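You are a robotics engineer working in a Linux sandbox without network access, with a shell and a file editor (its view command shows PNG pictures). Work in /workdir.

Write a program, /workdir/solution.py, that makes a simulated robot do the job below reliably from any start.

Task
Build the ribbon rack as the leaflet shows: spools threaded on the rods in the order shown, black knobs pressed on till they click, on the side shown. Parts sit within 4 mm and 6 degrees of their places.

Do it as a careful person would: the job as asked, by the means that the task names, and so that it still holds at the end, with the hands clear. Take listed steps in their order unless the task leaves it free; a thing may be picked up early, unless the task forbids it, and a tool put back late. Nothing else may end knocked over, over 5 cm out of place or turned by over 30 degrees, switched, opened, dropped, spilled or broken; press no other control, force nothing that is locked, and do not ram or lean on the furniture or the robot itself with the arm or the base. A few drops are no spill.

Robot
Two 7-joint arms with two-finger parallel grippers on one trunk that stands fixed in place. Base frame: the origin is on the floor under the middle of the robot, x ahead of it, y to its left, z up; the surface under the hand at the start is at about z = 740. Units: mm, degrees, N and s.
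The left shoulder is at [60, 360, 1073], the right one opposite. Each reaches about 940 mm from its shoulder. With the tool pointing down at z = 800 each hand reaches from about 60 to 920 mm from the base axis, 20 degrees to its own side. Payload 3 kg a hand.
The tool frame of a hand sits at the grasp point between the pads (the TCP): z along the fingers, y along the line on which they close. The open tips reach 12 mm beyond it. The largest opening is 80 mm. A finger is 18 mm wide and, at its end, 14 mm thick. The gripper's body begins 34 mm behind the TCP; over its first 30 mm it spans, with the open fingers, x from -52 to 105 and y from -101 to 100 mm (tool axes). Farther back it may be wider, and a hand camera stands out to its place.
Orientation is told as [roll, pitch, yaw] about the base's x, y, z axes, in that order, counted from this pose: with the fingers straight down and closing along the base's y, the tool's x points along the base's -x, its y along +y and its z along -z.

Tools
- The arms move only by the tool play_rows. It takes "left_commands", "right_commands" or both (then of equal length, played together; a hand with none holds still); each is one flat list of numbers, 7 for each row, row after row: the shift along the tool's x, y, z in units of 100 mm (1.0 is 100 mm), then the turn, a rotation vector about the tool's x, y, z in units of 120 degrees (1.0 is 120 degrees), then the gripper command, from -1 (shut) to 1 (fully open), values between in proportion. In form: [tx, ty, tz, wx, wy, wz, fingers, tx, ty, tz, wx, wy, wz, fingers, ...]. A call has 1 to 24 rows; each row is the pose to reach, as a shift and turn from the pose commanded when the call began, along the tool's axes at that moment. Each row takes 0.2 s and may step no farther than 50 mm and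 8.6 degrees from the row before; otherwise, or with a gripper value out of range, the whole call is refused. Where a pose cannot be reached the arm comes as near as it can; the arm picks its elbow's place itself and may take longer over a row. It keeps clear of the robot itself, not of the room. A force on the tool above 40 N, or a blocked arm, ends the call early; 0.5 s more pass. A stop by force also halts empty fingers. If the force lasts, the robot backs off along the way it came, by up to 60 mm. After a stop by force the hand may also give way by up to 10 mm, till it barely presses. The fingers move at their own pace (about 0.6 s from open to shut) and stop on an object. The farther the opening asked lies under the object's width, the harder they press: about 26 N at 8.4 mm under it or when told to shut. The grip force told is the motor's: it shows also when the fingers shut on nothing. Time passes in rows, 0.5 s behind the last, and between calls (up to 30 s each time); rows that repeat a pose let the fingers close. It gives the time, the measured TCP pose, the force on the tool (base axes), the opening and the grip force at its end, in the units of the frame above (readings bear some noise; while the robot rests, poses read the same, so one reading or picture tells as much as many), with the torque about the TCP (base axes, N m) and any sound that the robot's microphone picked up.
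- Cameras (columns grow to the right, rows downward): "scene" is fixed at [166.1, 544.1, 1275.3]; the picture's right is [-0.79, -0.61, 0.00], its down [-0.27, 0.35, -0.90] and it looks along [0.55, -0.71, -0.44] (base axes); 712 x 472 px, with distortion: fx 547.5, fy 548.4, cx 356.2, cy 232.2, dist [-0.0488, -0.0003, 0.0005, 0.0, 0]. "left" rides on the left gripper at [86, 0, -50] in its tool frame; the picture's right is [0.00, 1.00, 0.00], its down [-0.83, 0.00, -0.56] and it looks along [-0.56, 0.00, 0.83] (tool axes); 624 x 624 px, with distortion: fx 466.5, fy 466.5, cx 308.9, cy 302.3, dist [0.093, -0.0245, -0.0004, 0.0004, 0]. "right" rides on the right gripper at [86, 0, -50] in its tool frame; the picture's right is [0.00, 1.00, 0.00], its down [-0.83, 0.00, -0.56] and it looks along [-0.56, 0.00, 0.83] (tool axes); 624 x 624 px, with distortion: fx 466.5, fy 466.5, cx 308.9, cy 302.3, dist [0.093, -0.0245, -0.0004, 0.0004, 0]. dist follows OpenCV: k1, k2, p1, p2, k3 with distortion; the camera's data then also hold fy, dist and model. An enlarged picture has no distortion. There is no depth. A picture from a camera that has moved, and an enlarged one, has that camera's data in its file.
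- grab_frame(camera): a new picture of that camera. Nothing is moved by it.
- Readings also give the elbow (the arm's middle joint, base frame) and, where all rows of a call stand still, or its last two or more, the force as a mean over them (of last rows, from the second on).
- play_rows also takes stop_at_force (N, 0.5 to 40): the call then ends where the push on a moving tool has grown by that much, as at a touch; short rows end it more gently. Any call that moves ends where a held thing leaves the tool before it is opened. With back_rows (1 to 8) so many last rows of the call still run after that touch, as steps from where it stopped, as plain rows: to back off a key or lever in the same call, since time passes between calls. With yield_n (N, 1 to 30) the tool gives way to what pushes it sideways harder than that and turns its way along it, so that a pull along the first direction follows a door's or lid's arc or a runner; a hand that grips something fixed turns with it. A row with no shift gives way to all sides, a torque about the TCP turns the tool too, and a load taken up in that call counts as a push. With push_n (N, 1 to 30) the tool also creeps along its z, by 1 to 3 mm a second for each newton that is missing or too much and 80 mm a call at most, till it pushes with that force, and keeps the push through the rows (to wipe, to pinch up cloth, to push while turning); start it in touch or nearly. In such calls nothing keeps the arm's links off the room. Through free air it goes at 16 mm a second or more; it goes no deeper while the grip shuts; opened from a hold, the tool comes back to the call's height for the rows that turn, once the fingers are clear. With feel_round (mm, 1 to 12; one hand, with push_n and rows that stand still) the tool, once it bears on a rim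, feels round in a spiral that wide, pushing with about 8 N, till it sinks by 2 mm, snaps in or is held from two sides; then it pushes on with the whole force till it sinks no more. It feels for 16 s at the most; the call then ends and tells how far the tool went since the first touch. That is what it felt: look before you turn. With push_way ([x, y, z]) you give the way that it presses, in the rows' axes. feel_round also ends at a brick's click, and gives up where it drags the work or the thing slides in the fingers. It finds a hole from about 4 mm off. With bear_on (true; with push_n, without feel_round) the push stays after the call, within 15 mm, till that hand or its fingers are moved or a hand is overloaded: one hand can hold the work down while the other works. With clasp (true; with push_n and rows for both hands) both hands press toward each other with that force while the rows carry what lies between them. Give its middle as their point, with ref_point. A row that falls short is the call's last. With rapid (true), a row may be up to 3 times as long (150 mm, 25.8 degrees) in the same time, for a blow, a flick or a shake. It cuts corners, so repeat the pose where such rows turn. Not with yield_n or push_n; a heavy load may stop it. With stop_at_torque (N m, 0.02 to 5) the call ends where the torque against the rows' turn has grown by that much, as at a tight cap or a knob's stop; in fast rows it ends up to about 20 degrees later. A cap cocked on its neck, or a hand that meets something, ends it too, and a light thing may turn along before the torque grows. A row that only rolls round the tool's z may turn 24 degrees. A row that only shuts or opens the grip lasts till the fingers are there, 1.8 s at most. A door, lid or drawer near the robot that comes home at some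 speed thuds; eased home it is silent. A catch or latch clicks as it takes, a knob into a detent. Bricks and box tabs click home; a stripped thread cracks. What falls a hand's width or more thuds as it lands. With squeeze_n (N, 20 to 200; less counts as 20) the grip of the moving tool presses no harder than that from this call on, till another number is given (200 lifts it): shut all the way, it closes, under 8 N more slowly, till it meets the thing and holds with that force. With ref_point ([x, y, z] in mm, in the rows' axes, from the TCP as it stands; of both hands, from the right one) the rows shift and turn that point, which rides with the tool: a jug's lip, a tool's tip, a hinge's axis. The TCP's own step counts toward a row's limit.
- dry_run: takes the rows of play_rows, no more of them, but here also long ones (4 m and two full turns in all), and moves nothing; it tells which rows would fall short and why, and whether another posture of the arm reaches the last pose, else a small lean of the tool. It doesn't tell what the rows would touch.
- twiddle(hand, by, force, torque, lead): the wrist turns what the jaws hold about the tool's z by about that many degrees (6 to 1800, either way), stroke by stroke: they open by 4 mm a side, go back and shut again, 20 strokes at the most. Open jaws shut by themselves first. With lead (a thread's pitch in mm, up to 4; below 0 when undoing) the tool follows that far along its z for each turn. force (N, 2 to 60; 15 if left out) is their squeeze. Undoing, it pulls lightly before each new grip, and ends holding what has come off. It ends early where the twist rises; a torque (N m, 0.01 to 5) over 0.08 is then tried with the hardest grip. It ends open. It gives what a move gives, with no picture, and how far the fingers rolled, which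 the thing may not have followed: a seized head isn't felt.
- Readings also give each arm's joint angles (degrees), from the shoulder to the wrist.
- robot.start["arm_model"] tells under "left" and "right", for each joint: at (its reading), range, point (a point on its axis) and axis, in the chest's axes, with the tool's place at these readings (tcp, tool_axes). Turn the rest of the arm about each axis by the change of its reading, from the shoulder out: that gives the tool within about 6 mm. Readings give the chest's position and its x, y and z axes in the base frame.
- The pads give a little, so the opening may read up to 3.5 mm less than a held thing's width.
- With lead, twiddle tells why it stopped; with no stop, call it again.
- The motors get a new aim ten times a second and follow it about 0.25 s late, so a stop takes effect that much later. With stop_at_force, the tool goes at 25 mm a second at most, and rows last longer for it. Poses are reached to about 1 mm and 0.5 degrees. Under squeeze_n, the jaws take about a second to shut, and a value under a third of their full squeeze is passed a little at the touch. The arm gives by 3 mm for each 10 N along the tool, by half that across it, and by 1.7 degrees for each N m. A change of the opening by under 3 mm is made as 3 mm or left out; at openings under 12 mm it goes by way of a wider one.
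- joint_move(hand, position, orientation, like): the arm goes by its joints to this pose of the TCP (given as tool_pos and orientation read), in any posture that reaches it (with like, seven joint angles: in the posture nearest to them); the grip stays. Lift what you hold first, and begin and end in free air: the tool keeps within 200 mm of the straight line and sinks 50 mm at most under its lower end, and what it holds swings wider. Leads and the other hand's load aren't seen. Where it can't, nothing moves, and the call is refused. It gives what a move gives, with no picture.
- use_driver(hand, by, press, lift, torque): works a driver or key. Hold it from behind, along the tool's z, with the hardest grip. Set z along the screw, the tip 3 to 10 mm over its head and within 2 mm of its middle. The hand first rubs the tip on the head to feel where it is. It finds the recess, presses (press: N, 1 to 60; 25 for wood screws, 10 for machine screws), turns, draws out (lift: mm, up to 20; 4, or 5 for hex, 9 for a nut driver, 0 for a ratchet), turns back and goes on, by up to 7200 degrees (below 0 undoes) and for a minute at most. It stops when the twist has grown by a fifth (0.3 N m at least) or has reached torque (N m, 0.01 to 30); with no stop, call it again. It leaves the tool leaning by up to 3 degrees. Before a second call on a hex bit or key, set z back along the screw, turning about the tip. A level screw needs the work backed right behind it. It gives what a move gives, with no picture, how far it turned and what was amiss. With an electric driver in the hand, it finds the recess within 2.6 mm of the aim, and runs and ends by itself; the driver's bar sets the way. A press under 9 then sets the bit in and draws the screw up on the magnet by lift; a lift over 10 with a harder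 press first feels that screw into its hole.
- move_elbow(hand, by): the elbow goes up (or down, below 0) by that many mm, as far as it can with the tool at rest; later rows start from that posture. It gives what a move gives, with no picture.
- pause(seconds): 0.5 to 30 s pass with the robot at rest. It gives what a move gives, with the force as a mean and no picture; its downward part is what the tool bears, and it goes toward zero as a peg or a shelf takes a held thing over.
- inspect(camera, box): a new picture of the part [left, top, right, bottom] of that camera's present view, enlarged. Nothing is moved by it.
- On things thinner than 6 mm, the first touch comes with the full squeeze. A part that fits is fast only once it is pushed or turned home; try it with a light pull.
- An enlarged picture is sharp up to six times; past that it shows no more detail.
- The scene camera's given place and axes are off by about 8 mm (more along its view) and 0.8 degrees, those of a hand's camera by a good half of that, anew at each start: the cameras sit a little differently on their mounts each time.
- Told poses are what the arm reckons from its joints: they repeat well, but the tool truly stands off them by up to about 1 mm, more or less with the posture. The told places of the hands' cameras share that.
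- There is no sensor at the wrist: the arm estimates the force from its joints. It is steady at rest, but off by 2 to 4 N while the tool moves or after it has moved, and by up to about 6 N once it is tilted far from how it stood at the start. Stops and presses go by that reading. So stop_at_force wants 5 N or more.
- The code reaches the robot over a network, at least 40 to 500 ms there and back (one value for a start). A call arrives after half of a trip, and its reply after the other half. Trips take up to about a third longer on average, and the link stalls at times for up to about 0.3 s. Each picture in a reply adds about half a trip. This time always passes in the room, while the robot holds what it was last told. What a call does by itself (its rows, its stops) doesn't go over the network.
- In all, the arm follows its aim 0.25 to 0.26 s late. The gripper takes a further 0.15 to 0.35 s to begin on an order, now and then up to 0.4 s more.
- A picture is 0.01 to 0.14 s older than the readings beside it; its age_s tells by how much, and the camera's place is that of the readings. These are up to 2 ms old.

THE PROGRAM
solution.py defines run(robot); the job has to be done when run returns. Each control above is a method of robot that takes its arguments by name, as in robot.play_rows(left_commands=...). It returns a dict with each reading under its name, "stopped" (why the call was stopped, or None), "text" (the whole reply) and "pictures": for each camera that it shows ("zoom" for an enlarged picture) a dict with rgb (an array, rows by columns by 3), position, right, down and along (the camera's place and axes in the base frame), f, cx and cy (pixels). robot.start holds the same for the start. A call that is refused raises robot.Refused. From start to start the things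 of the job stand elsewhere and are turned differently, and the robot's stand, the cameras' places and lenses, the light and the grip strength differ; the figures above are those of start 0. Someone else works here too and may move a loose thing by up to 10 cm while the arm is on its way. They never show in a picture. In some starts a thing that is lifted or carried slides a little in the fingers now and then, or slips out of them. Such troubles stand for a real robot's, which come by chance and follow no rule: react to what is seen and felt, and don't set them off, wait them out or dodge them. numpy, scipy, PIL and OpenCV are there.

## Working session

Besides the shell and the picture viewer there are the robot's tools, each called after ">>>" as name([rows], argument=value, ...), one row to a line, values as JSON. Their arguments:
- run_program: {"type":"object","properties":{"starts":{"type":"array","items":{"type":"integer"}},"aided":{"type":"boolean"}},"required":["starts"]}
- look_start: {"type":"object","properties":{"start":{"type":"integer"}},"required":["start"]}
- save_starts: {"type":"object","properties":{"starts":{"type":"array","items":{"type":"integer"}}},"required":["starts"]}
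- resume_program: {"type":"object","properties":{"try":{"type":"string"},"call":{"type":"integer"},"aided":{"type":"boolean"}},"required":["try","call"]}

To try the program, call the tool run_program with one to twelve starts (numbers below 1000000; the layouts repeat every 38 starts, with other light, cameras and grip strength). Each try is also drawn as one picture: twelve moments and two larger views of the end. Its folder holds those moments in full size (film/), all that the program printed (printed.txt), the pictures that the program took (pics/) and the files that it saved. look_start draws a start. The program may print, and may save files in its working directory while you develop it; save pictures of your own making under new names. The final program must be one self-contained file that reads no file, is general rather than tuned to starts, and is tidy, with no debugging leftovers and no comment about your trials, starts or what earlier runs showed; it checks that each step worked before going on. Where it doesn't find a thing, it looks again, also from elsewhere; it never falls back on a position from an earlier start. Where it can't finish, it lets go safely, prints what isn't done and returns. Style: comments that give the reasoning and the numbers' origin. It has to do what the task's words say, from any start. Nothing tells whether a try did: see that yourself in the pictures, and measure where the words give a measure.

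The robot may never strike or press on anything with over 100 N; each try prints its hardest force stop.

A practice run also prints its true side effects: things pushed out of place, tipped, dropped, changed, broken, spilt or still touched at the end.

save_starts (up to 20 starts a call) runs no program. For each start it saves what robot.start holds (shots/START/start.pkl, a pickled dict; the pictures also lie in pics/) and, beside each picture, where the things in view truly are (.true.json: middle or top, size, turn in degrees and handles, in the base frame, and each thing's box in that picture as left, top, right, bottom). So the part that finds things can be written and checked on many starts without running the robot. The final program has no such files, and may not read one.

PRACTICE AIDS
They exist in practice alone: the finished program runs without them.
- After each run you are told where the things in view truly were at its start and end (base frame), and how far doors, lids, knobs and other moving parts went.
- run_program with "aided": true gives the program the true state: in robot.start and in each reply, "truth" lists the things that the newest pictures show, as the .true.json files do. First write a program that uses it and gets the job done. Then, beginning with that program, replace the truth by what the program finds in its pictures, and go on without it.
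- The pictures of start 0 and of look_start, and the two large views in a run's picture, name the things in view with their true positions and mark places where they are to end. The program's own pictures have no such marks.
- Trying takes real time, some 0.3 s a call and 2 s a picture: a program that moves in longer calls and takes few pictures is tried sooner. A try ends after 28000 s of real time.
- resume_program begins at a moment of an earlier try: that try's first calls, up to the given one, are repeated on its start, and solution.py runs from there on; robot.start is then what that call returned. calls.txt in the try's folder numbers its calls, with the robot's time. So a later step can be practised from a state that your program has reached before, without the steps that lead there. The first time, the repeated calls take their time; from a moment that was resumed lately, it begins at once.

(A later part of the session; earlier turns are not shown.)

>>> run_program(starts=[1,4,5,12,13,14,15,16,17,18,19,20], aided=true)

```text
start 1: the program ran to its end; ended at 1154 s after 500 calls; force stops 0; side effects: none; picture: runs/041_start1/film.png
truly, at the start (base frame, mm): ribbon rack base middle [732.0, -31.0, 758.0], turned -90.0 degrees; notched rack side middle [756.0, 107.0, 811.0], turned -90.0 degrees; cross rail middle [761.0, 159.0, 759.0], turned -2.0 degrees; ribbon rod middle [576.0, 78.0, 822.0], turned -90.0 degrees; small red ribbon spool middle [726.0, -289.0, 759.0], turned -90.0 degrees; small orange ribbon spool middle [537.0, 215.0, 759.0], turned -114.0 degrees; small yellow ribbon spool middle [596.0, -247.0, 759.0], turned -28.0 degrees; small green ribbon spool middle [509.0, 86.0, 756.0], turned -39.0 degrees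; small teal ribbon spool middle [820.0, -289.0, 759.0], turned -90.0 degrees; notched rack side middle [758.0, -169.0, 811.0], turned -90.0 degrees; cross rail middle [763.0, -221.0, 759.0], turned 2.0 degrees; ribbon rod middle [578.0, -142.0, 822.0], turned -90.0 degrees; small blue ribbon spool middle [816.0, 227.0, 759.0], turned -90.0 degrees; small purple ribbon spool middle [684.0, -371.0, 759.0], turned -90.0 degrees; small pink ribbon spool middle [604.0, 322.0, 759.0], turned 92.0 degrees; small white ribbon spool middle [779.0, -371.0, 759.0], turned -90.0 degrees
truly, at the end (base frame, mm): ribbon rack base middle [708.0, -31.0, 758.0], turned -89.0 degrees; notched rack side middle [707.0, 31.0, 815.0], turned -89.0 degrees; cross rail middle [632.0, -31.0, 794.0], turned -89.0 degrees; ribbon rod middle [738.0, -21.0, 848.0], turned 180.0 degrees; small red ribbon spool middle [675.0, 11.0, 801.0], turned -180.0 degrees; small orange ribbon spool middle [676.0, -10.0, 801.0], turned -180.0 degrees; small yellow ribbon spool middle [676.0, -31.0, 801.0], turned 180.0 degrees; small green ribbon spool middle [676.0, -52.0, 801.0], turned 179.0 degrees; small teal ribbon spool middle [676.0, -72.0, 801.0], turned 179.0 degrees; notched rack side middle [709.0, -93.0, 815.0], turned -90.0 degrees; cross rail middle [784.0, -30.0, 874.0], turned 90.0 degrees; ribbon rod middle [676.0, -21.0, 803.0], turned -180.0 degrees; small blue ribbon spool middle [737.0, 10.0, 846.0], turned 0.0 degrees; small purple ribbon spool middle [737.0, -10.0, 846.0], turned -180.0 degrees; small pink ribbon spool middle [738.0, -32.0, 846.0], turned 1.0 degrees; small white ribbon spool middle [738.0, -53.0, 846.0], turned -179.0 degrees
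Trouble: the black does not lie as it seemed to.
Trouble: the orange has slipped out of the right hand.

start 4: the program ran to its end; ended at 1083 s after 547 calls; force stops 0; side effects: none; picture: runs/041_start4/film.png
truly, at the start (base frame, mm): ribbon rack base middle [770.0, -90.0, 758.0], turned -90.0 degrees; notched rack side middle [795.0, 48.0, 811.0], turned -90.0 degrees; cross rail middle [813.0, 87.0, 759.0], turned 10.0 degrees; ribbon rod middle [615.0, 20.0, 822.0], turned -90.0 degrees; small red ribbon spool middle [777.0, -351.0, 759.0], turned -15.0 degrees; small orange ribbon spool middle [551.0, 43.0, 757.0], turned -101.0 degrees; small yellow ribbon spool middle [624.0, -394.0, 759.0], turned 51.0 degrees; small green ribbon spool middle [770.0, 174.0, 759.0], turned 170.0 degrees; small teal ribbon spool middle [856.0, -348.0, 759.0], turned -90.0 degrees; notched rack side middle [795.0, -228.0, 811.0], turned -90.0 degrees; cross rail middle [800.0, -280.0, 759.0], turned 2.0 degrees; ribbon rod middle [615.0, -200.0, 822.0], turned -90.0 degrees; small blue ribbon spool middle [856.0, 168.0, 759.0], turned -90.0 degrees; small purple ribbon spool middle [666.0, -296.0, 759.0], turned 48.0 degrees; small pink ribbon spool middle [654.0, 240.0, 759.0], turned 163.0 degrees; small white ribbon spool middle [815.0, -430.0, 759.0], turned -90.0 degrees
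truly, at the end (base frame, mm): ribbon rack base middle [748.0, -90.0, 758.0], turned -90.0 degrees; notched rack side middle [748.0, -28.0, 815.0], turned -90.0 degrees; cross rail middle [673.0, -90.0, 794.0], turned -90.0 degrees; ribbon rod middle [778.0, -81.0, 848.0], turned -180.0 degrees; small red ribbon spool middle [717.0, -49.0, 801.0], turned -180.0 degrees; small orange ribbon spool middle [716.0, -69.0, 801.0], turned 0.0 degrees; small yellow ribbon spool middle [717.0, -90.0, 801.0], turned 180.0 degrees; small green ribbon spool middle [717.0, -111.0, 801.0], turned 179.0 degrees; small teal ribbon spool middle [717.0, -132.0, 801.0], turned 0.0 degrees; notched rack side middle [749.0, -153.0, 815.0], turned -90.0 degrees; cross rail middle [825.0, -90.0, 874.0], turned 90.0 degrees; ribbon rod middle [717.0, -80.0, 803.0], turned 0.0 degrees; small blue ribbon spool middle [778.0, -49.0, 846.0], turned 0.0 degrees; small purple ribbon spool middle [778.0, -69.0, 846.0], turned 178.0 degrees; small pink ribbon spool middle [778.0, -90.0, 846.0], turned 0.0 degrees; small white ribbon spool middle [778.0, -112.0, 846.0], turned 0.0 degrees
Trouble: the fingers did not shut squarely on the rail.
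Trouble: the fingers did not shut squarely on the rail.
Trouble: the pink is not where it was.
Trouble: the red has slipped out of the right hand.

start 5: the program ran to its end; ended at 1057 s after 533 calls; force stops 0; side effects: none; picture: runs/041_start5/film.png
truly, at the start (base frame, mm): ribbon rack base middle [774.0, -35.0, 758.0], turned -89.0 degrees; notched rack side middle [797.0, 104.0, 811.0], turned -89.0 degrees; cross rail middle [802.0, 156.0, 759.0], turned -1.0 degrees; ribbon rod middle [618.0, 73.0, 822.0], turned -89.0 degrees; small red ribbon spool middle [738.0, -296.0, 759.0], turned 67.0 degrees; small orange ribbon spool middle [763.0, 223.0, 759.0], turned -89.0 degrees; small yellow ribbon spool middle [634.0, -317.0, 759.0], turned 65.0 degrees; small green ribbon spool middle [572.0, 194.0, 759.0], turned -75.0 degrees; small teal ribbon spool middle [821.0, -288.0, 759.0], turned -96.0 degrees; notched rack side middle [801.0, -172.0, 811.0], turned -89.0 degrees; cross rail middle [807.0, -224.0, 759.0], turned 3.0 degrees; ribbon rod middle [621.0, -147.0, 822.0], turned -89.0 degrees; small blue ribbon spool middle [857.0, 224.0, 759.0], turned -89.0 degrees; small purple ribbon spool middle [728.0, -375.0, 759.0], turned -89.0 degrees; small pink ribbon spool middle [637.0, 300.0, 759.0], turned -11.0 degrees; small white ribbon spool middle [823.0, -374.0, 759.0], turned -89.0 degrees
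truly, at the end (base frame, mm): ribbon rack base middle [751.0, -35.0, 758.0], turned -89.0 degrees; notched rack side middle [751.0, 27.0, 815.0], turned -89.0 degrees; cross rail middle [675.0, -36.0, 794.0], turned -89.0 degrees; ribbon rod middle [781.0, -26.0, 848.0], turned -179.0 degrees; small red ribbon spool middle [720.0, 4.0, 801.0], turned 179.0 degrees; small orange ribbon spool middle [720.0, -17.0, 801.0], turned 0.0 degrees; small yellow ribbon spool middle [720.0, -37.0, 801.0], turned 180.0 degrees; small green ribbon spool middle [720.0, -58.0, 801.0], turned 1.0 degrees; small teal ribbon spool middle [720.0, -79.0, 801.0], turned 1.0 degrees; notched rack side middle [752.0, -98.0, 815.0], turned -89.0 degrees; cross rail middle [827.0, -35.0, 874.0], turned 90.0 degrees; ribbon rod middle [720.0, -26.0, 803.0], turned -180.0 degrees; small blue ribbon spool middle [780.0, 6.0, 846.0], turned 1.0 degrees; small purple ribbon spool middle [780.0, -14.0, 846.0], turned -179.0 degrees; small pink ribbon spool middle [781.0, -36.0, 846.0], turned -179.0 degrees; small white ribbon spool middle [781.0, -57.0, 846.0], turned 1.0 degrees
Trouble: the purple has slipped out of the right hand.
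Trouble: the loaded rod is not seen to have gone home.

start 12: the program ran to its end; ended at 890 s after 469 calls; force stops 0; side effects: none; picture: runs/041_start12/film.png
truly, at the start (base frame, mm): ribbon rack base middle [767.0, 13.0, 758.0], turned 8.0 degrees; notched rack side middle [745.0, 148.0, 811.0], turned -90.0 degrees; cross rail middle [750.0, 200.0, 759.0], turned -2.0 degrees; ribbon rod middle [565.0, 120.0, 822.0], turned -90.0 degrees; small red ribbon spool middle [712.0, -248.0, 759.0], turned -90.0 degrees; small orange ribbon spool middle [712.0, 268.0, 759.0], turned -90.0 degrees; small yellow ribbon spool middle [615.0, -218.0, 759.0], turned 165.0 degrees; small green ribbon spool middle [548.0, 252.0, 759.0], turned 171.0 degrees; small teal ribbon spool middle [806.0, -248.0, 759.0], turned -90.0 degrees; notched rack side middle [745.0, -128.0, 811.0], turned -90.0 degrees; cross rail middle [750.0, -180.0, 759.0], turned 2.0 degrees; ribbon rod middle [565.0, -100.0, 822.0], turned -90.0 degrees; small blue ribbon spool middle [806.0, 268.0, 759.0], turned -90.0 degrees; small purple ribbon spool middle [670.0, -330.0, 759.0], turned -90.0 degrees; small pink ribbon spool middle [688.0, 357.0, 759.0], turned -5.0 degrees; small white ribbon spool middle [765.0, -330.0, 759.0], turned -90.0 degrees
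truly, at the end (base frame, mm): ribbon rack base middle [683.0, 13.0, 758.0], turned 0.0 degrees; notched rack side middle [745.0, 13.0, 815.0], turned -180.0 degrees; cross rail middle [682.0, 88.0, 794.0], turned -180.0 degrees; ribbon rod middle [692.0, -18.0, 848.0], turned -90.0 degrees; small red ribbon spool middle [725.0, 45.0, 801.0], turned 90.0 degrees; small orange ribbon spool middle [705.0, 45.0, 801.0], turned 90.0 degrees; small yellow ribbon spool middle [685.0, 44.0, 801.0], turned -91.0 degrees; small green ribbon spool middle [664.0, 44.0, 801.0], turned 90.0 degrees; small teal ribbon spool middle [643.0, 44.0, 801.0], turned -90.0 degrees; notched rack side middle [621.0, 12.0, 815.0], turned -180.0 degrees; cross rail middle [684.0, -64.0, 874.0], turned 0.0 degrees; ribbon rod middle [694.0, 44.0, 803.0], turned 90.0 degrees; small blue ribbon spool middle [724.0, -18.0, 846.0], turned 90.0 degrees; small purple ribbon spool middle [704.0, -18.0, 846.0], turned 91.0 degrees; small pink ribbon spool middle [682.0, -18.0, 846.0], turned -89.0 degrees; small white ribbon spool middle [661.0, -18.0, 846.0], turned -90.0 degrees

start 13: the program ran to its end; ended at 457 s after 281 calls; force stops 0; side effects: none; picture: runs/041_start13/film.png
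truly, at the start (base frame, mm): ribbon rack base middle [779.0, 27.0, 758.0], turned -94.0 degrees; notched rack side middle [756.0, 145.0, 811.0], turned -91.0 degrees; cross rail middle [762.0, 197.0, 759.0], turned -3.0 degrees; ribbon rod middle [575.0, 120.0, 822.0], turned -91.0 degrees; small red ribbon spool middle [715.0, -251.0, 759.0], turned -91.0 degrees; small orange ribbon spool middle [725.0, 265.0, 759.0], turned -91.0 degrees; small yellow ribbon spool middle [618.0, -236.0, 759.0], turned -91.0 degrees; small green ribbon spool middle [516.0, 199.0, 758.0], turned 131.0 degrees; small teal ribbon spool middle [787.0, -263.0, 759.0], turned -91.0 degrees; notched rack side middle [750.0, -131.0, 811.0], turned -91.0 degrees; cross rail middle [720.0, -176.0, 759.0], turned -173.0 degrees; ribbon rod middle [571.0, -100.0, 822.0], turned -91.0 degrees; small blue ribbon spool middle [819.0, 263.0, 759.0], turned -91.0 degrees; small purple ribbon spool middle [622.0, -333.0, 759.0], turned -29.0 degrees; small pink ribbon spool middle [692.0, 356.0, 759.0], turned 180.0 degrees; small white ribbon spool middle [792.0, -335.0, 759.0], turned -7.0 degrees
truly, at the end (base frame, mm): ribbon rack base middle [760.0, 8.0, 758.0], turned -91.0 degrees; notched rack side middle [756.0, 145.0, 811.0], turned -91.0 degrees; cross rail middle [762.0, 197.0, 759.0], turned -3.0 degrees; ribbon rod middle [575.0, 120.0, 822.0], turned -91.0 degrees; small red ribbon spool middle [715.0, -251.0, 759.0], turned -91.0 degrees; small orange ribbon spool middle [725.0, 265.0, 759.0], turned -91.0 degrees; small yellow ribbon spool middle [618.0, -236.0, 759.0], turned -91.0 degrees; small green ribbon spool middle [516.0, 199.0, 757.0], turned 131.0 degrees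; small teal ribbon spool middle [786.0, -263.0, 759.0], turned -91.0 degrees; notched rack side middle [679.0, -54.0, 829.0], turned -91.0 degrees; cross rail middle [720.0, -176.0, 759.0], turned -173.0 degrees; ribbon rod middle [571.0, -100.0, 822.0], turned -91.0 degrees; small blue ribbon spool middle [819.0, 263.0, 759.0], turned -91.0 degrees; small purple ribbon spool middle [622.0, -333.0, 759.0], turned -29.0 degrees; small pink ribbon spool middle [692.0, 356.0, 759.0], turned 180.0 degrees; small white ribbon spool middle [792.0, -335.0, 759.0], turned -7.0 degrees
Trouble: the side does not go into its slot.
Trouble: the side does not go into its slot.
Trouble: the base has been moved.
Trouble: the base has been moved.
Trouble: the base has been moved.
Trouble: the base has been moved.
Trouble: the base has been moved.
Trouble: the base has been moved.
Not done: the right side, the left side, making room, the rear rail, the front rail, the blue spool, the purple spool, the pink spool, the white spool, the black spool, setting the upper knob on, pressing the upper knob home, the upper rod, the red spool, the orange spool, the yellow spool, the green spool, the teal spool, setting the lower knob on, pressing the lower knob home, the lower rod, checking the right side, checking the left side, checking the rear rail, checking the front rail, checking the upper rod.

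start 14: the program ran to its end; ended at 1015 s after 488 calls; force stops 0; side effects: none; picture: runs/041_start14/film.png
truly, at the start (base frame, mm): ribbon rack base middle [714.0, -142.0, 758.0], turned -90.0 degrees; notched rack side middle [738.0, -4.0, 811.0], turned -90.0 degrees; cross rail middle [781.0, 45.0, 759.0], turned -5.0 degrees; ribbon rod middle [558.0, -33.0, 822.0], turned -90.0 degrees; small red ribbon spool middle [634.0, -405.0, 759.0], turned 94.0 degrees; small orange ribbon spool middle [628.0, 109.0, 759.0], turned 73.0 degrees; small yellow ribbon spool middle [577.0, -491.0, 759.0], turned -142.0 degrees; small green ribbon spool middle [530.0, 135.0, 759.0], turned -172.0 degrees; small teal ribbon spool middle [800.0, -400.0, 759.0], turned -90.0 degrees; notched rack side middle [739.0, -280.0, 811.0], turned -90.0 degrees; cross rail middle [660.0, -339.0, 759.0], turned -175.0 degrees; ribbon rod middle [559.0, -253.0, 822.0], turned -90.0 degrees; small blue ribbon spool middle [799.0, 116.0, 759.0], turned -90.0 degrees; small purple ribbon spool middle [664.0, -482.0, 759.0], turned -90.0 degrees; small pink ribbon spool middle [663.0, 198.0, 759.0], turned -90.0 degrees; small white ribbon spool middle [759.0, -482.0, 759.0], turned -90.0 degrees
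truly, at the end (base frame, mm): ribbon rack base middle [689.0, -143.0, 758.0], turned -90.0 degrees; notched rack side middle [689.0, -81.0, 815.0], turned -90.0 degrees; cross rail middle [613.0, -143.0, 794.0], turned -90.0 degrees; ribbon rod middle [720.0, -134.0, 848.0], turned -180.0 degrees; small red ribbon spool middle [657.0, -100.0, 801.0], turned 0.0 degrees; small orange ribbon spool middle [657.0, -121.0, 801.0], turned -1.0 degrees; small yellow ribbon spool middle [657.0, -142.0, 801.0], turned 180.0 degrees; small green ribbon spool middle [657.0, -163.0, 801.0], turned 180.0 degrees; small teal ribbon spool middle [657.0, -184.0, 801.0], turned 0.0 degrees; notched rack side middle [689.0, -205.0, 815.0], turned -90.0 degrees; cross rail middle [765.0, -142.0, 874.0], turned 90.0 degrees; ribbon rod middle [657.0, -132.0, 803.0], turned 180.0 degrees; small blue ribbon spool middle [720.0, -102.0, 846.0], turned 0.0 degrees; small purple ribbon spool middle [720.0, -122.0, 846.0], turned 0.0 degrees; small pink ribbon spool middle [720.0, -144.0, 846.0], turned 180.0 degrees; small white ribbon spool middle [720.0, -165.0, 846.0], turned 0.0 degrees

start 15: the program ran to its end; ended at 1087 s after 495 calls; force stops 0; side effects: none; picture: runs/041_start15/film.png
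truly, at the start (base frame, mm): ribbon rack base middle [724.0, 5.0, 758.0], turned -90.0 degrees; notched rack side middle [750.0, 143.0, 811.0], turned -90.0 degrees; cross rail middle [755.0, 195.0, 759.0], turned -2.0 degrees; ribbon rod middle [570.0, 116.0, 822.0], turned -90.0 degrees; small red ribbon spool middle [703.0, -242.0, 759.0], turned 155.0 degrees; small orange ribbon spool middle [718.0, 263.0, 759.0], turned -90.0 degrees; small yellow ribbon spool middle [579.0, -342.0, 759.0], turned -172.0 degrees; small green ribbon spool middle [609.0, 184.0, 759.0], turned 92.0 degrees; small teal ribbon spool middle [809.0, -253.0, 759.0], turned -90.0 degrees; notched rack side middle [749.0, -133.0, 811.0], turned -90.0 degrees; cross rail middle [753.0, -185.0, 759.0], turned 2.0 degrees; ribbon rod middle [569.0, -104.0, 822.0], turned -90.0 degrees; small blue ribbon spool middle [791.0, 267.0, 759.0], turned -178.0 degrees; small purple ribbon spool middle [588.0, -189.0, 759.0], turned -175.0 degrees; small pink ribbon spool middle [620.0, 326.0, 759.0], turned 59.0 degrees; small white ribbon spool middle [768.0, -335.0, 759.0], turned -90.0 degrees
truly, at the end (base frame, mm): ribbon rack base middle [700.0, 5.0, 758.0], turned -90.0 degrees; notched rack side middle [701.0, 67.0, 815.0], turned -90.0 degrees; cross rail middle [625.0, 4.0, 794.0], turned -90.0 degrees; ribbon rod middle [730.0, 14.0, 848.0], turned 0.0 degrees; small red ribbon spool middle [669.0, 47.0, 801.0], turned -1.0 degrees; small orange ribbon spool middle [669.0, 26.0, 801.0], turned 180.0 degrees; small yellow ribbon spool middle [668.0, 5.0, 801.0], turned 179.0 degrees; small green ribbon spool middle [669.0, -15.0, 801.0], turned -1.0 degrees; small teal ribbon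 spool middle [668.0, -36.0, 801.0], turned 179.0 degrees; notched rack side middle [701.0, -57.0, 815.0], turned -90.0 degrees; cross rail middle [776.0, 5.0, 874.0], turned 90.0 degrees; ribbon rod middle [669.0, 15.0, 803.0], turned 180.0 degrees; small blue ribbon spool middle [730.0, 45.0, 846.0], turned 1.0 degrees; small purple ribbon spool middle [730.0, 25.0, 846.0], turned -180.0 degrees; small pink ribbon spool middle [730.0, 3.0, 846.0], turned 0.0 degrees; small white ribbon spool middle [730.0, -18.0, 846.0], turned 180.0 degrees

start 16: the program ran to its end; ended at 946 s after 450 calls; force stops 0; side effects: none; picture: runs/041_start16/film.png
truly, at the start (base frame, mm): ribbon rack base middle [718.0, -39.0, 758.0], turned -88.0 degrees; notched rack side middle [738.0, 100.0, 811.0], turned -88.0 degrees; cross rail middle [638.0, 137.0, 759.0], turned 7.0 degrees; ribbon rod middle [559.0, 66.0, 822.0], turned -88.0 degrees; small red ribbon spool middle [690.0, -350.0, 759.0], turned -117.0 degrees; small orange ribbon spool middle [520.0, 206.0, 759.0], turned 67.0 degrees; small yellow ribbon spool middle [602.0, -236.0, 759.0], turned 124.0 degrees; small green ribbon spool middle [716.0, 206.0, 759.0], turned 10.0 degrees; small teal ribbon spool middle [812.0, -294.0, 759.0], turned -88.0 degrees; notched rack side middle [747.0, -176.0, 811.0], turned -88.0 degrees; cross rail middle [785.0, -226.0, 759.0], turned 177.0 degrees; ribbon rod middle [566.0, -154.0, 822.0], turned -88.0 degrees; small blue ribbon spool middle [795.0, 222.0, 759.0], turned -88.0 degrees; small purple ribbon spool middle [603.0, -392.0, 759.0], turned -75.0 degrees; small pink ribbon spool middle [589.0, 292.0, 759.0], turned -180.0 degrees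; small white ribbon spool middle [772.0, -392.0, 759.0], turned 94.0 degrees
truly, at the end (base frame, mm): ribbon rack base middle [693.0, -38.0, 758.0], turned -88.0 degrees; notched rack side middle [692.0, 24.0, 815.0], turned -88.0 degrees; cross rail middle [618.0, -42.0, 794.0], turned -88.0 degrees; ribbon rod middle [724.0, -28.0, 848.0], turned -178.0 degrees; small red ribbon spool middle [661.0, 5.0, 821.0], turned 9.0 degrees; small orange ribbon spool middle [663.0, -15.0, 822.0], turned 6.0 degrees; small yellow ribbon spool middle [665.0, -36.0, 824.0], turned -170.0 degrees; small green ribbon spool middle [667.0, -56.0, 825.0], turned -175.0 degrees; small teal ribbon spool middle [669.0, -76.0, 826.0], turned 180.0 degrees; notched rack side middle [696.0, -101.0, 815.0], turned -88.0 degrees; cross rail middle [770.0, -35.0, 874.0], turned -88.0 degrees; ribbon rod middle [664.0, -24.0, 825.0], turned -175.0 degrees; small blue ribbon spool middle [723.0, 4.0, 846.0], turned -178.0 degrees; small purple ribbon spool middle [724.0, -16.0, 846.0], turned 2.0 degrees; small pink ribbon spool middle [724.0, -39.0, 846.0], turned -179.0 degrees; small white ribbon spool middle [725.0, -60.0, 846.0], turned -178.0 degrees
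Trouble: the loaded rod is not seen to have gone home.
Trouble: no grip takes the loaded rod to its place.
Trouble: no grip takes the loaded rod to its place.
Trouble: no grip takes the loaded rod to its place.
Trouble: no grip takes the loaded rod to its place.
Trouble: no grip takes the loaded rod to its place.
Trouble: no grip takes the loaded rod to its place.
Trouble: no grip takes the loaded rod to its place.
Not done: the lower rod, checking the right side, checking the left side, checking the rear rail, checking the front rail, checking the upper rod.

start 17: the program ran to its end; ended at 1098 s after 517 calls; force stops 0; side effects: none; picture: runs/041_start17/film.png
truly, at the start (base frame, mm): ribbon rack base middle [759.0, 51.0, 758.0], turned -91.0 degrees; notched rack side middle [787.0, 189.0, 811.0], turned -91.0 degrees; cross rail middle [667.0, 223.0, 759.0], turned -5.0 degrees; ribbon rod middle [607.0, 165.0, 822.0], turned -91.0 degrees; small red ribbon spool middle [745.0, -206.0, 759.0], turned -91.0 degrees; small orange ribbon spool middle [757.0, 310.0, 759.0], turned -91.0 degrees; small yellow ribbon spool middle [648.0, -191.0, 759.0], turned -91.0 degrees; small green ribbon spool middle [576.0, 296.0, 759.0], turned 122.0 degrees; small teal ribbon spool middle [839.0, -209.0, 759.0], turned -91.0 degrees; notched rack side middle [781.0, -87.0, 811.0], turned -91.0 degrees; cross rail middle [785.0, -139.0, 759.0], turned 1.0 degrees; ribbon rod middle [602.0, -55.0, 822.0], turned -91.0 degrees; small blue ribbon spool middle [851.0, 307.0, 759.0], turned -91.0 degrees; small purple ribbon spool middle [701.0, -287.0, 759.0], turned -91.0 degrees; small pink ribbon spool middle [609.0, 391.0, 759.0], turned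 90.0 degrees; small white ribbon spool middle [796.0, -290.0, 759.0], turned -91.0 degrees
truly, at the end (base frame, mm): ribbon rack base middle [737.0, 53.0, 758.0], turned -91.0 degrees; notched rack side middle [739.0, 115.0, 815.0], turned -91.0 degrees; cross rail middle [662.0, 55.0, 794.0], turned -91.0 degrees; ribbon rod middle [768.0, 62.0, 848.0], turned 178.0 degrees; small red ribbon spool middle [706.0, 96.0, 801.0], turned 178.0 degrees; small orange ribbon spool middle [706.0, 76.0, 801.0], turned 178.0 degrees; small yellow ribbon spool middle [705.0, 56.0, 801.0], turned 177.0 degrees; small green ribbon spool middle [705.0, 35.0, 801.0], turned 178.0 degrees; small teal ribbon spool middle [704.0, 14.0, 801.0], turned 179.0 degrees; notched rack side middle [736.0, -9.0, 815.0], turned -91.0 degrees; cross rail middle [814.0, 51.0, 874.0], turned 89.0 degrees; ribbon rod middle [705.0, 65.0, 803.0], turned -2.0 degrees; small blue ribbon spool middle [769.0, 94.0, 846.0], turned -1.0 degrees; small purple ribbon spool middle [769.0, 74.0, 846.0], turned 179.0 degrees; small pink ribbon spool middle [768.0, 51.0, 846.0], turned 179.0 degrees; small white ribbon spool middle [768.0, 30.0, 846.0], turned 179.0 degrees
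Trouble: the red is not where it was.

start 18: the program ran to its end; ended at 1162 s after 486 calls; force stops 0; side effects: none; picture: runs/041_start18/film.png
truly, at the start (base frame, mm): ribbon rack base middle [770.0, -90.0, 758.0], turned -90.0 degrees; notched rack side middle [795.0, 48.0, 811.0], turned -90.0 degrees; cross rail middle [604.0, 63.0, 759.0], turned 7.0 degrees; ribbon rod middle [615.0, 20.0, 822.0], turned -90.0 degrees; small red ribbon spool middle [762.0, -348.0, 759.0], turned -90.0 degrees; small orange ribbon spool middle [585.0, 210.0, 759.0], turned -39.0 degrees; small yellow ribbon spool middle [630.0, -363.0, 759.0], turned 44.0 degrees; small green ribbon spool middle [665.0, 155.0, 759.0], turned -90.0 degrees; small teal ribbon spool middle [856.0, -348.0, 759.0], turned -90.0 degrees; notched rack side middle [795.0, -228.0, 811.0], turned -90.0 degrees; cross rail middle [719.0, -282.0, 759.0], turned 170.0 degrees; ribbon rod middle [615.0, -200.0, 822.0], turned -90.0 degrees; small blue ribbon spool middle [870.0, 124.0, 759.0], turned 1.0 degrees; small purple ribbon spool middle [661.0, -448.0, 759.0], turned 94.0 degrees; small pink ribbon spool middle [676.0, 237.0, 759.0], turned -74.0 degrees; small white ribbon spool middle [845.0, -431.0, 759.0], turned -178.0 degrees
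truly, at the end (base frame, mm): ribbon rack base middle [747.0, -90.0, 758.0], turned -89.0 degrees; notched rack side middle [747.0, -28.0, 815.0], turned -89.0 degrees; cross rail middle [672.0, -91.0, 794.0], turned -89.0 degrees; ribbon rod middle [778.0, -80.0, 848.0], turned -179.0 degrees; small red ribbon spool middle [715.0, -49.0, 801.0], turned 180.0 degrees; small orange ribbon spool middle [715.0, -69.0, 801.0], turned 0.0 degrees; small yellow ribbon spool middle [715.0, -89.0, 801.0], turned 0.0 degrees; small green ribbon spool middle [715.0, -110.0, 801.0], turned -180.0 degrees; small teal ribbon spool middle [715.0, -130.0, 801.0], turned 1.0 degrees; notched rack side middle [748.0, -152.0, 815.0], turned -89.0 degrees; cross rail middle [824.0, -89.0, 874.0], turned 91.0 degrees; ribbon rod middle [715.0, -80.0, 803.0], turned -180.0 degrees; small blue ribbon spool middle [778.0, -49.0, 846.0], turned -179.0 degrees; small purple ribbon spool middle [778.0, -69.0, 846.0], turned -180.0 degrees; small pink ribbon spool middle [778.0, -91.0, 846.0], turned 0.0 degrees; small white ribbon spool middle [779.0, -112.0, 846.0], turned 1.0 degrees
Trouble: the rail does not lie as it seemed to.

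start 19: the program ran to its end; ended at 3284 s after 1076 calls; force stops 0; side effects: ribbon knob on the floor; picture: runs/041_start19/film.png
truly, at the start (base frame, mm): ribbon rack base middle [770.0, 60.0, 758.0], turned -90.0 degrees; notched rack side middle [795.0, 198.0, 811.0], turned -90.0 degrees; cross rail middle [800.0, 250.0, 759.0], turned -2.0 degrees; ribbon rod middle [615.0, 170.0, 822.0], turned -90.0 degrees; small red ribbon spool middle [762.0, -198.0, 759.0], turned -90.0 degrees; small orange ribbon spool middle [586.0, 301.0, 759.0], turned 26.0 degrees; small yellow ribbon spool middle [646.0, -161.0, 759.0], turned 10.0 degrees; small green ribbon spool middle [543.0, 212.0, 756.0], turned 98.0 degrees; small teal ribbon spool middle [856.0, -198.0, 759.0], turned -90.0 degrees; notched rack side middle [795.0, -78.0, 811.0], turned -90.0 degrees; cross rail middle [800.0, -130.0, 759.0], turned 2.0 degrees; ribbon rod middle [615.0, -50.0, 822.0], turned -90.0 degrees; small blue ribbon spool middle [821.0, 312.0, 759.0], turned -61.0 degrees; small purple ribbon spool middle [647.0, -263.0, 759.0], turned 111.0 degrees; small pink ribbon spool middle [720.0, 400.0, 759.0], turned -90.0 degrees; small white ribbon spool middle [861.0, -286.0, 759.0], turned -177.0 degrees
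truly, at the end (base frame, mm): ribbon rack base middle [746.0, 60.0, 758.0], turned -90.0 degrees; notched rack side middle [746.0, 122.0, 815.0], turned -90.0 degrees; cross rail middle [823.0, 61.0, 874.0], turned -90.0 degrees; ribbon rod middle [777.0, 69.0, 848.0], turned -180.0 degrees; small red ribbon spool middle [616.0, -51.0, 790.0], turned 180.0 degrees; small orange ribbon spool middle [615.0, -51.0, 810.0], turned -139.0 degrees; small yellow ribbon spool middle [615.0, -50.0, 830.0], turned -19.0 degrees; small green ribbon spool middle [615.0, -50.0, 850.0], turned 115.0 degrees; small teal ribbon spool middle [615.0, -50.0, 870.0], turned 90.0 degrees; notched rack side middle [747.0, -3.0, 815.0], turned -90.0 degrees; cross rail middle [671.0, 59.0, 794.0], turned 90.0 degrees; ribbon rod middle [615.0, -50.0, 822.0], turned -90.0 degrees; small blue ribbon spool middle [777.0, 100.0, 846.0], turned 0.0 degrees; small purple ribbon spool middle [777.0, 80.0, 846.0], turned 0.0 degrees; small pink ribbon spool middle [777.0, 57.0, 846.0], turned -180.0 degrees; small white ribbon spool middle [777.0, 37.0, 846.0], turned 0.0 degrees
Trouble: the knob is not where it was.
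Trouble: the knob is nowhere to be seen.
Trouble: the knob is nowhere to be seen.
Trouble: the knob is nowhere to be seen.
Trouble: the knob is nowhere to be seen.
Trouble: the knob is nowhere to be seen.
Trouble: the knob is nowhere to be seen.
Trouble: the knob is nowhere to be seen.
Not done: setting the lower knob on, pressing the lower knob home, the lower rod, checking the right side, checking the left side, checking the rear rail, checking the front rail, checking the upper rod.

start 20: the program ran to its end; ended at 701 s after 287 calls; force stops 0; side effects: none; picture: runs/041_start20/film.png
truly, at the start (base frame, mm): ribbon rack base middle [770.0, 60.0, 758.0], turned -90.0 degrees; notched rack side middle [795.0, 198.0, 811.0], turned -90.0 degrees; cross rail middle [800.0, 250.0, 759.0], turned -2.0 degrees; ribbon rod middle [615.0, 170.0, 822.0], turned -90.0 degrees; small red ribbon spool middle [762.0, -198.0, 759.0], turned -90.0 degrees; small orange ribbon spool middle [762.0, 318.0, 759.0], turned -90.0 degrees; small yellow ribbon spool middle [661.0, -198.0, 759.0], turned -33.0 degrees; small green ribbon spool middle [545.0, 197.0, 756.0], turned 26.0 degrees; small teal ribbon spool middle [864.0, -228.0, 759.0], turned 106.0 degrees; notched rack side middle [795.0, -78.0, 811.0], turned -90.0 degrees; cross rail middle [795.0, -142.0, 759.0], turned 5.0 degrees; ribbon rod middle [615.0, -50.0, 822.0], turned -90.0 degrees; small blue ribbon spool middle [856.0, 318.0, 759.0], turned -90.0 degrees; small purple ribbon spool middle [760.0, -290.0, 759.0], turned 92.0 degrees; small pink ribbon spool middle [611.0, 394.0, 759.0], turned 1.0 degrees; small white ribbon spool middle [637.0, -115.0, 759.0], turned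 94.0 degrees
truly, at the end (base frame, mm): ribbon rack base middle [746.0, 61.0, 758.0], turned -90.0 degrees; notched rack side middle [746.0, 123.0, 815.0], turned -90.0 degrees; cross rail middle [822.0, 61.0, 874.0], turned -90.0 degrees; ribbon rod middle [615.0, 170.0, 822.0], turned -90.0 degrees; small red ribbon spool middle [762.0, -198.0, 759.0], turned -90.0 degrees; small orange ribbon spool middle [762.0, 318.0, 759.0], turned -90.0 degrees; small yellow ribbon spool middle [661.0, -198.0, 759.0], turned -33.0 degrees; small green ribbon spool middle [545.0, 197.0, 756.0], turned 26.0 degrees; small teal ribbon spool middle [864.0, -228.0, 759.0], turned 106.0 degrees; notched rack side middle [747.0, -2.0, 815.0], turned -90.0 degrees; cross rail middle [671.0, 60.0, 794.0], turned 90.0 degrees; ribbon rod middle [615.0, -50.0, 822.0], turned -90.0 degrees; small blue ribbon spool middle [615.0, 170.0, 790.0], turned 41.0 degrees; small purple ribbon spool middle [615.0, 170.0, 810.0], turned 77.0 degrees; small pink ribbon spool middle [616.0, 170.0, 830.0], turned -143.0 degrees; small white ribbon spool middle [616.0, 170.0, 850.0], turned 152.0 degrees
Trouble: no grip takes the black to its place.
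Trouble: no grip takes the black to its place.
Trouble: no grip takes the black to its place.
Trouble: no grip takes the black to its place.
Trouble: no grip takes the black to its place.
Trouble: no grip takes the black to its place.
Trouble: no grip takes the black to its place.
Trouble: no grip takes the black to its place.
Not done: the black spool, setting the upper knob on, pressing the upper knob home, the upper rod, the red spool, the orange spool, the yellow spool, the green spool, the teal spool, setting the lower knob on, pressing the lower knob home, the lower rod, checking the right side, checking the left side, checking the rear rail, checking the front rail, checking the upper rod.
```

```bash
cd /workdir && ls && wc -l src/* && ls runs | tail -15
```

```text
__pycache__
base.py
build.py
c1.py
c2.py
c3.py
cal6_0.npy
cal6_1.npy
dims.py
f1.py
f2.py
f3.py
g1.py
h1.py
h2.py
h3.py
h4.py
k1.py
kin.py
ks.py
lg.sh
lib.py
m1.py
m2.py
off.py
pics
plot.py
q1.py
q2.py
q3.py
room.py
runs
sheet.py
shots
show.py
solution.py
src
src_bak4
src_bak5
src_bak6
st.py
start0
sub.py
t1.py
t2.py
t3.py
t4.py
tab.py
v
vis0.py
vs.py
why.py
x1.py
x2.py
x3.py
x30.py
x31.py
x4.py
x5.py
x6.py
x7.py
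    85 src/dev.py
   187 src/p1_geometry.py
   173 src/p2_kit.py
   296 src/p3_arm.py
   435 src/p4_vision.py
   188 src/p5_ways.py
   407 src/p6_stock.py
   592 src/p7_handling.py
   359 src/p8_steps.py
  2722 total
040_start7
040_start8
040_start9
041_start1
041_start12
041_start13
041_start14
041_start15
041_start16
041_start17
041_start18
041_start19
041_start20
041_start4
041_start5
```

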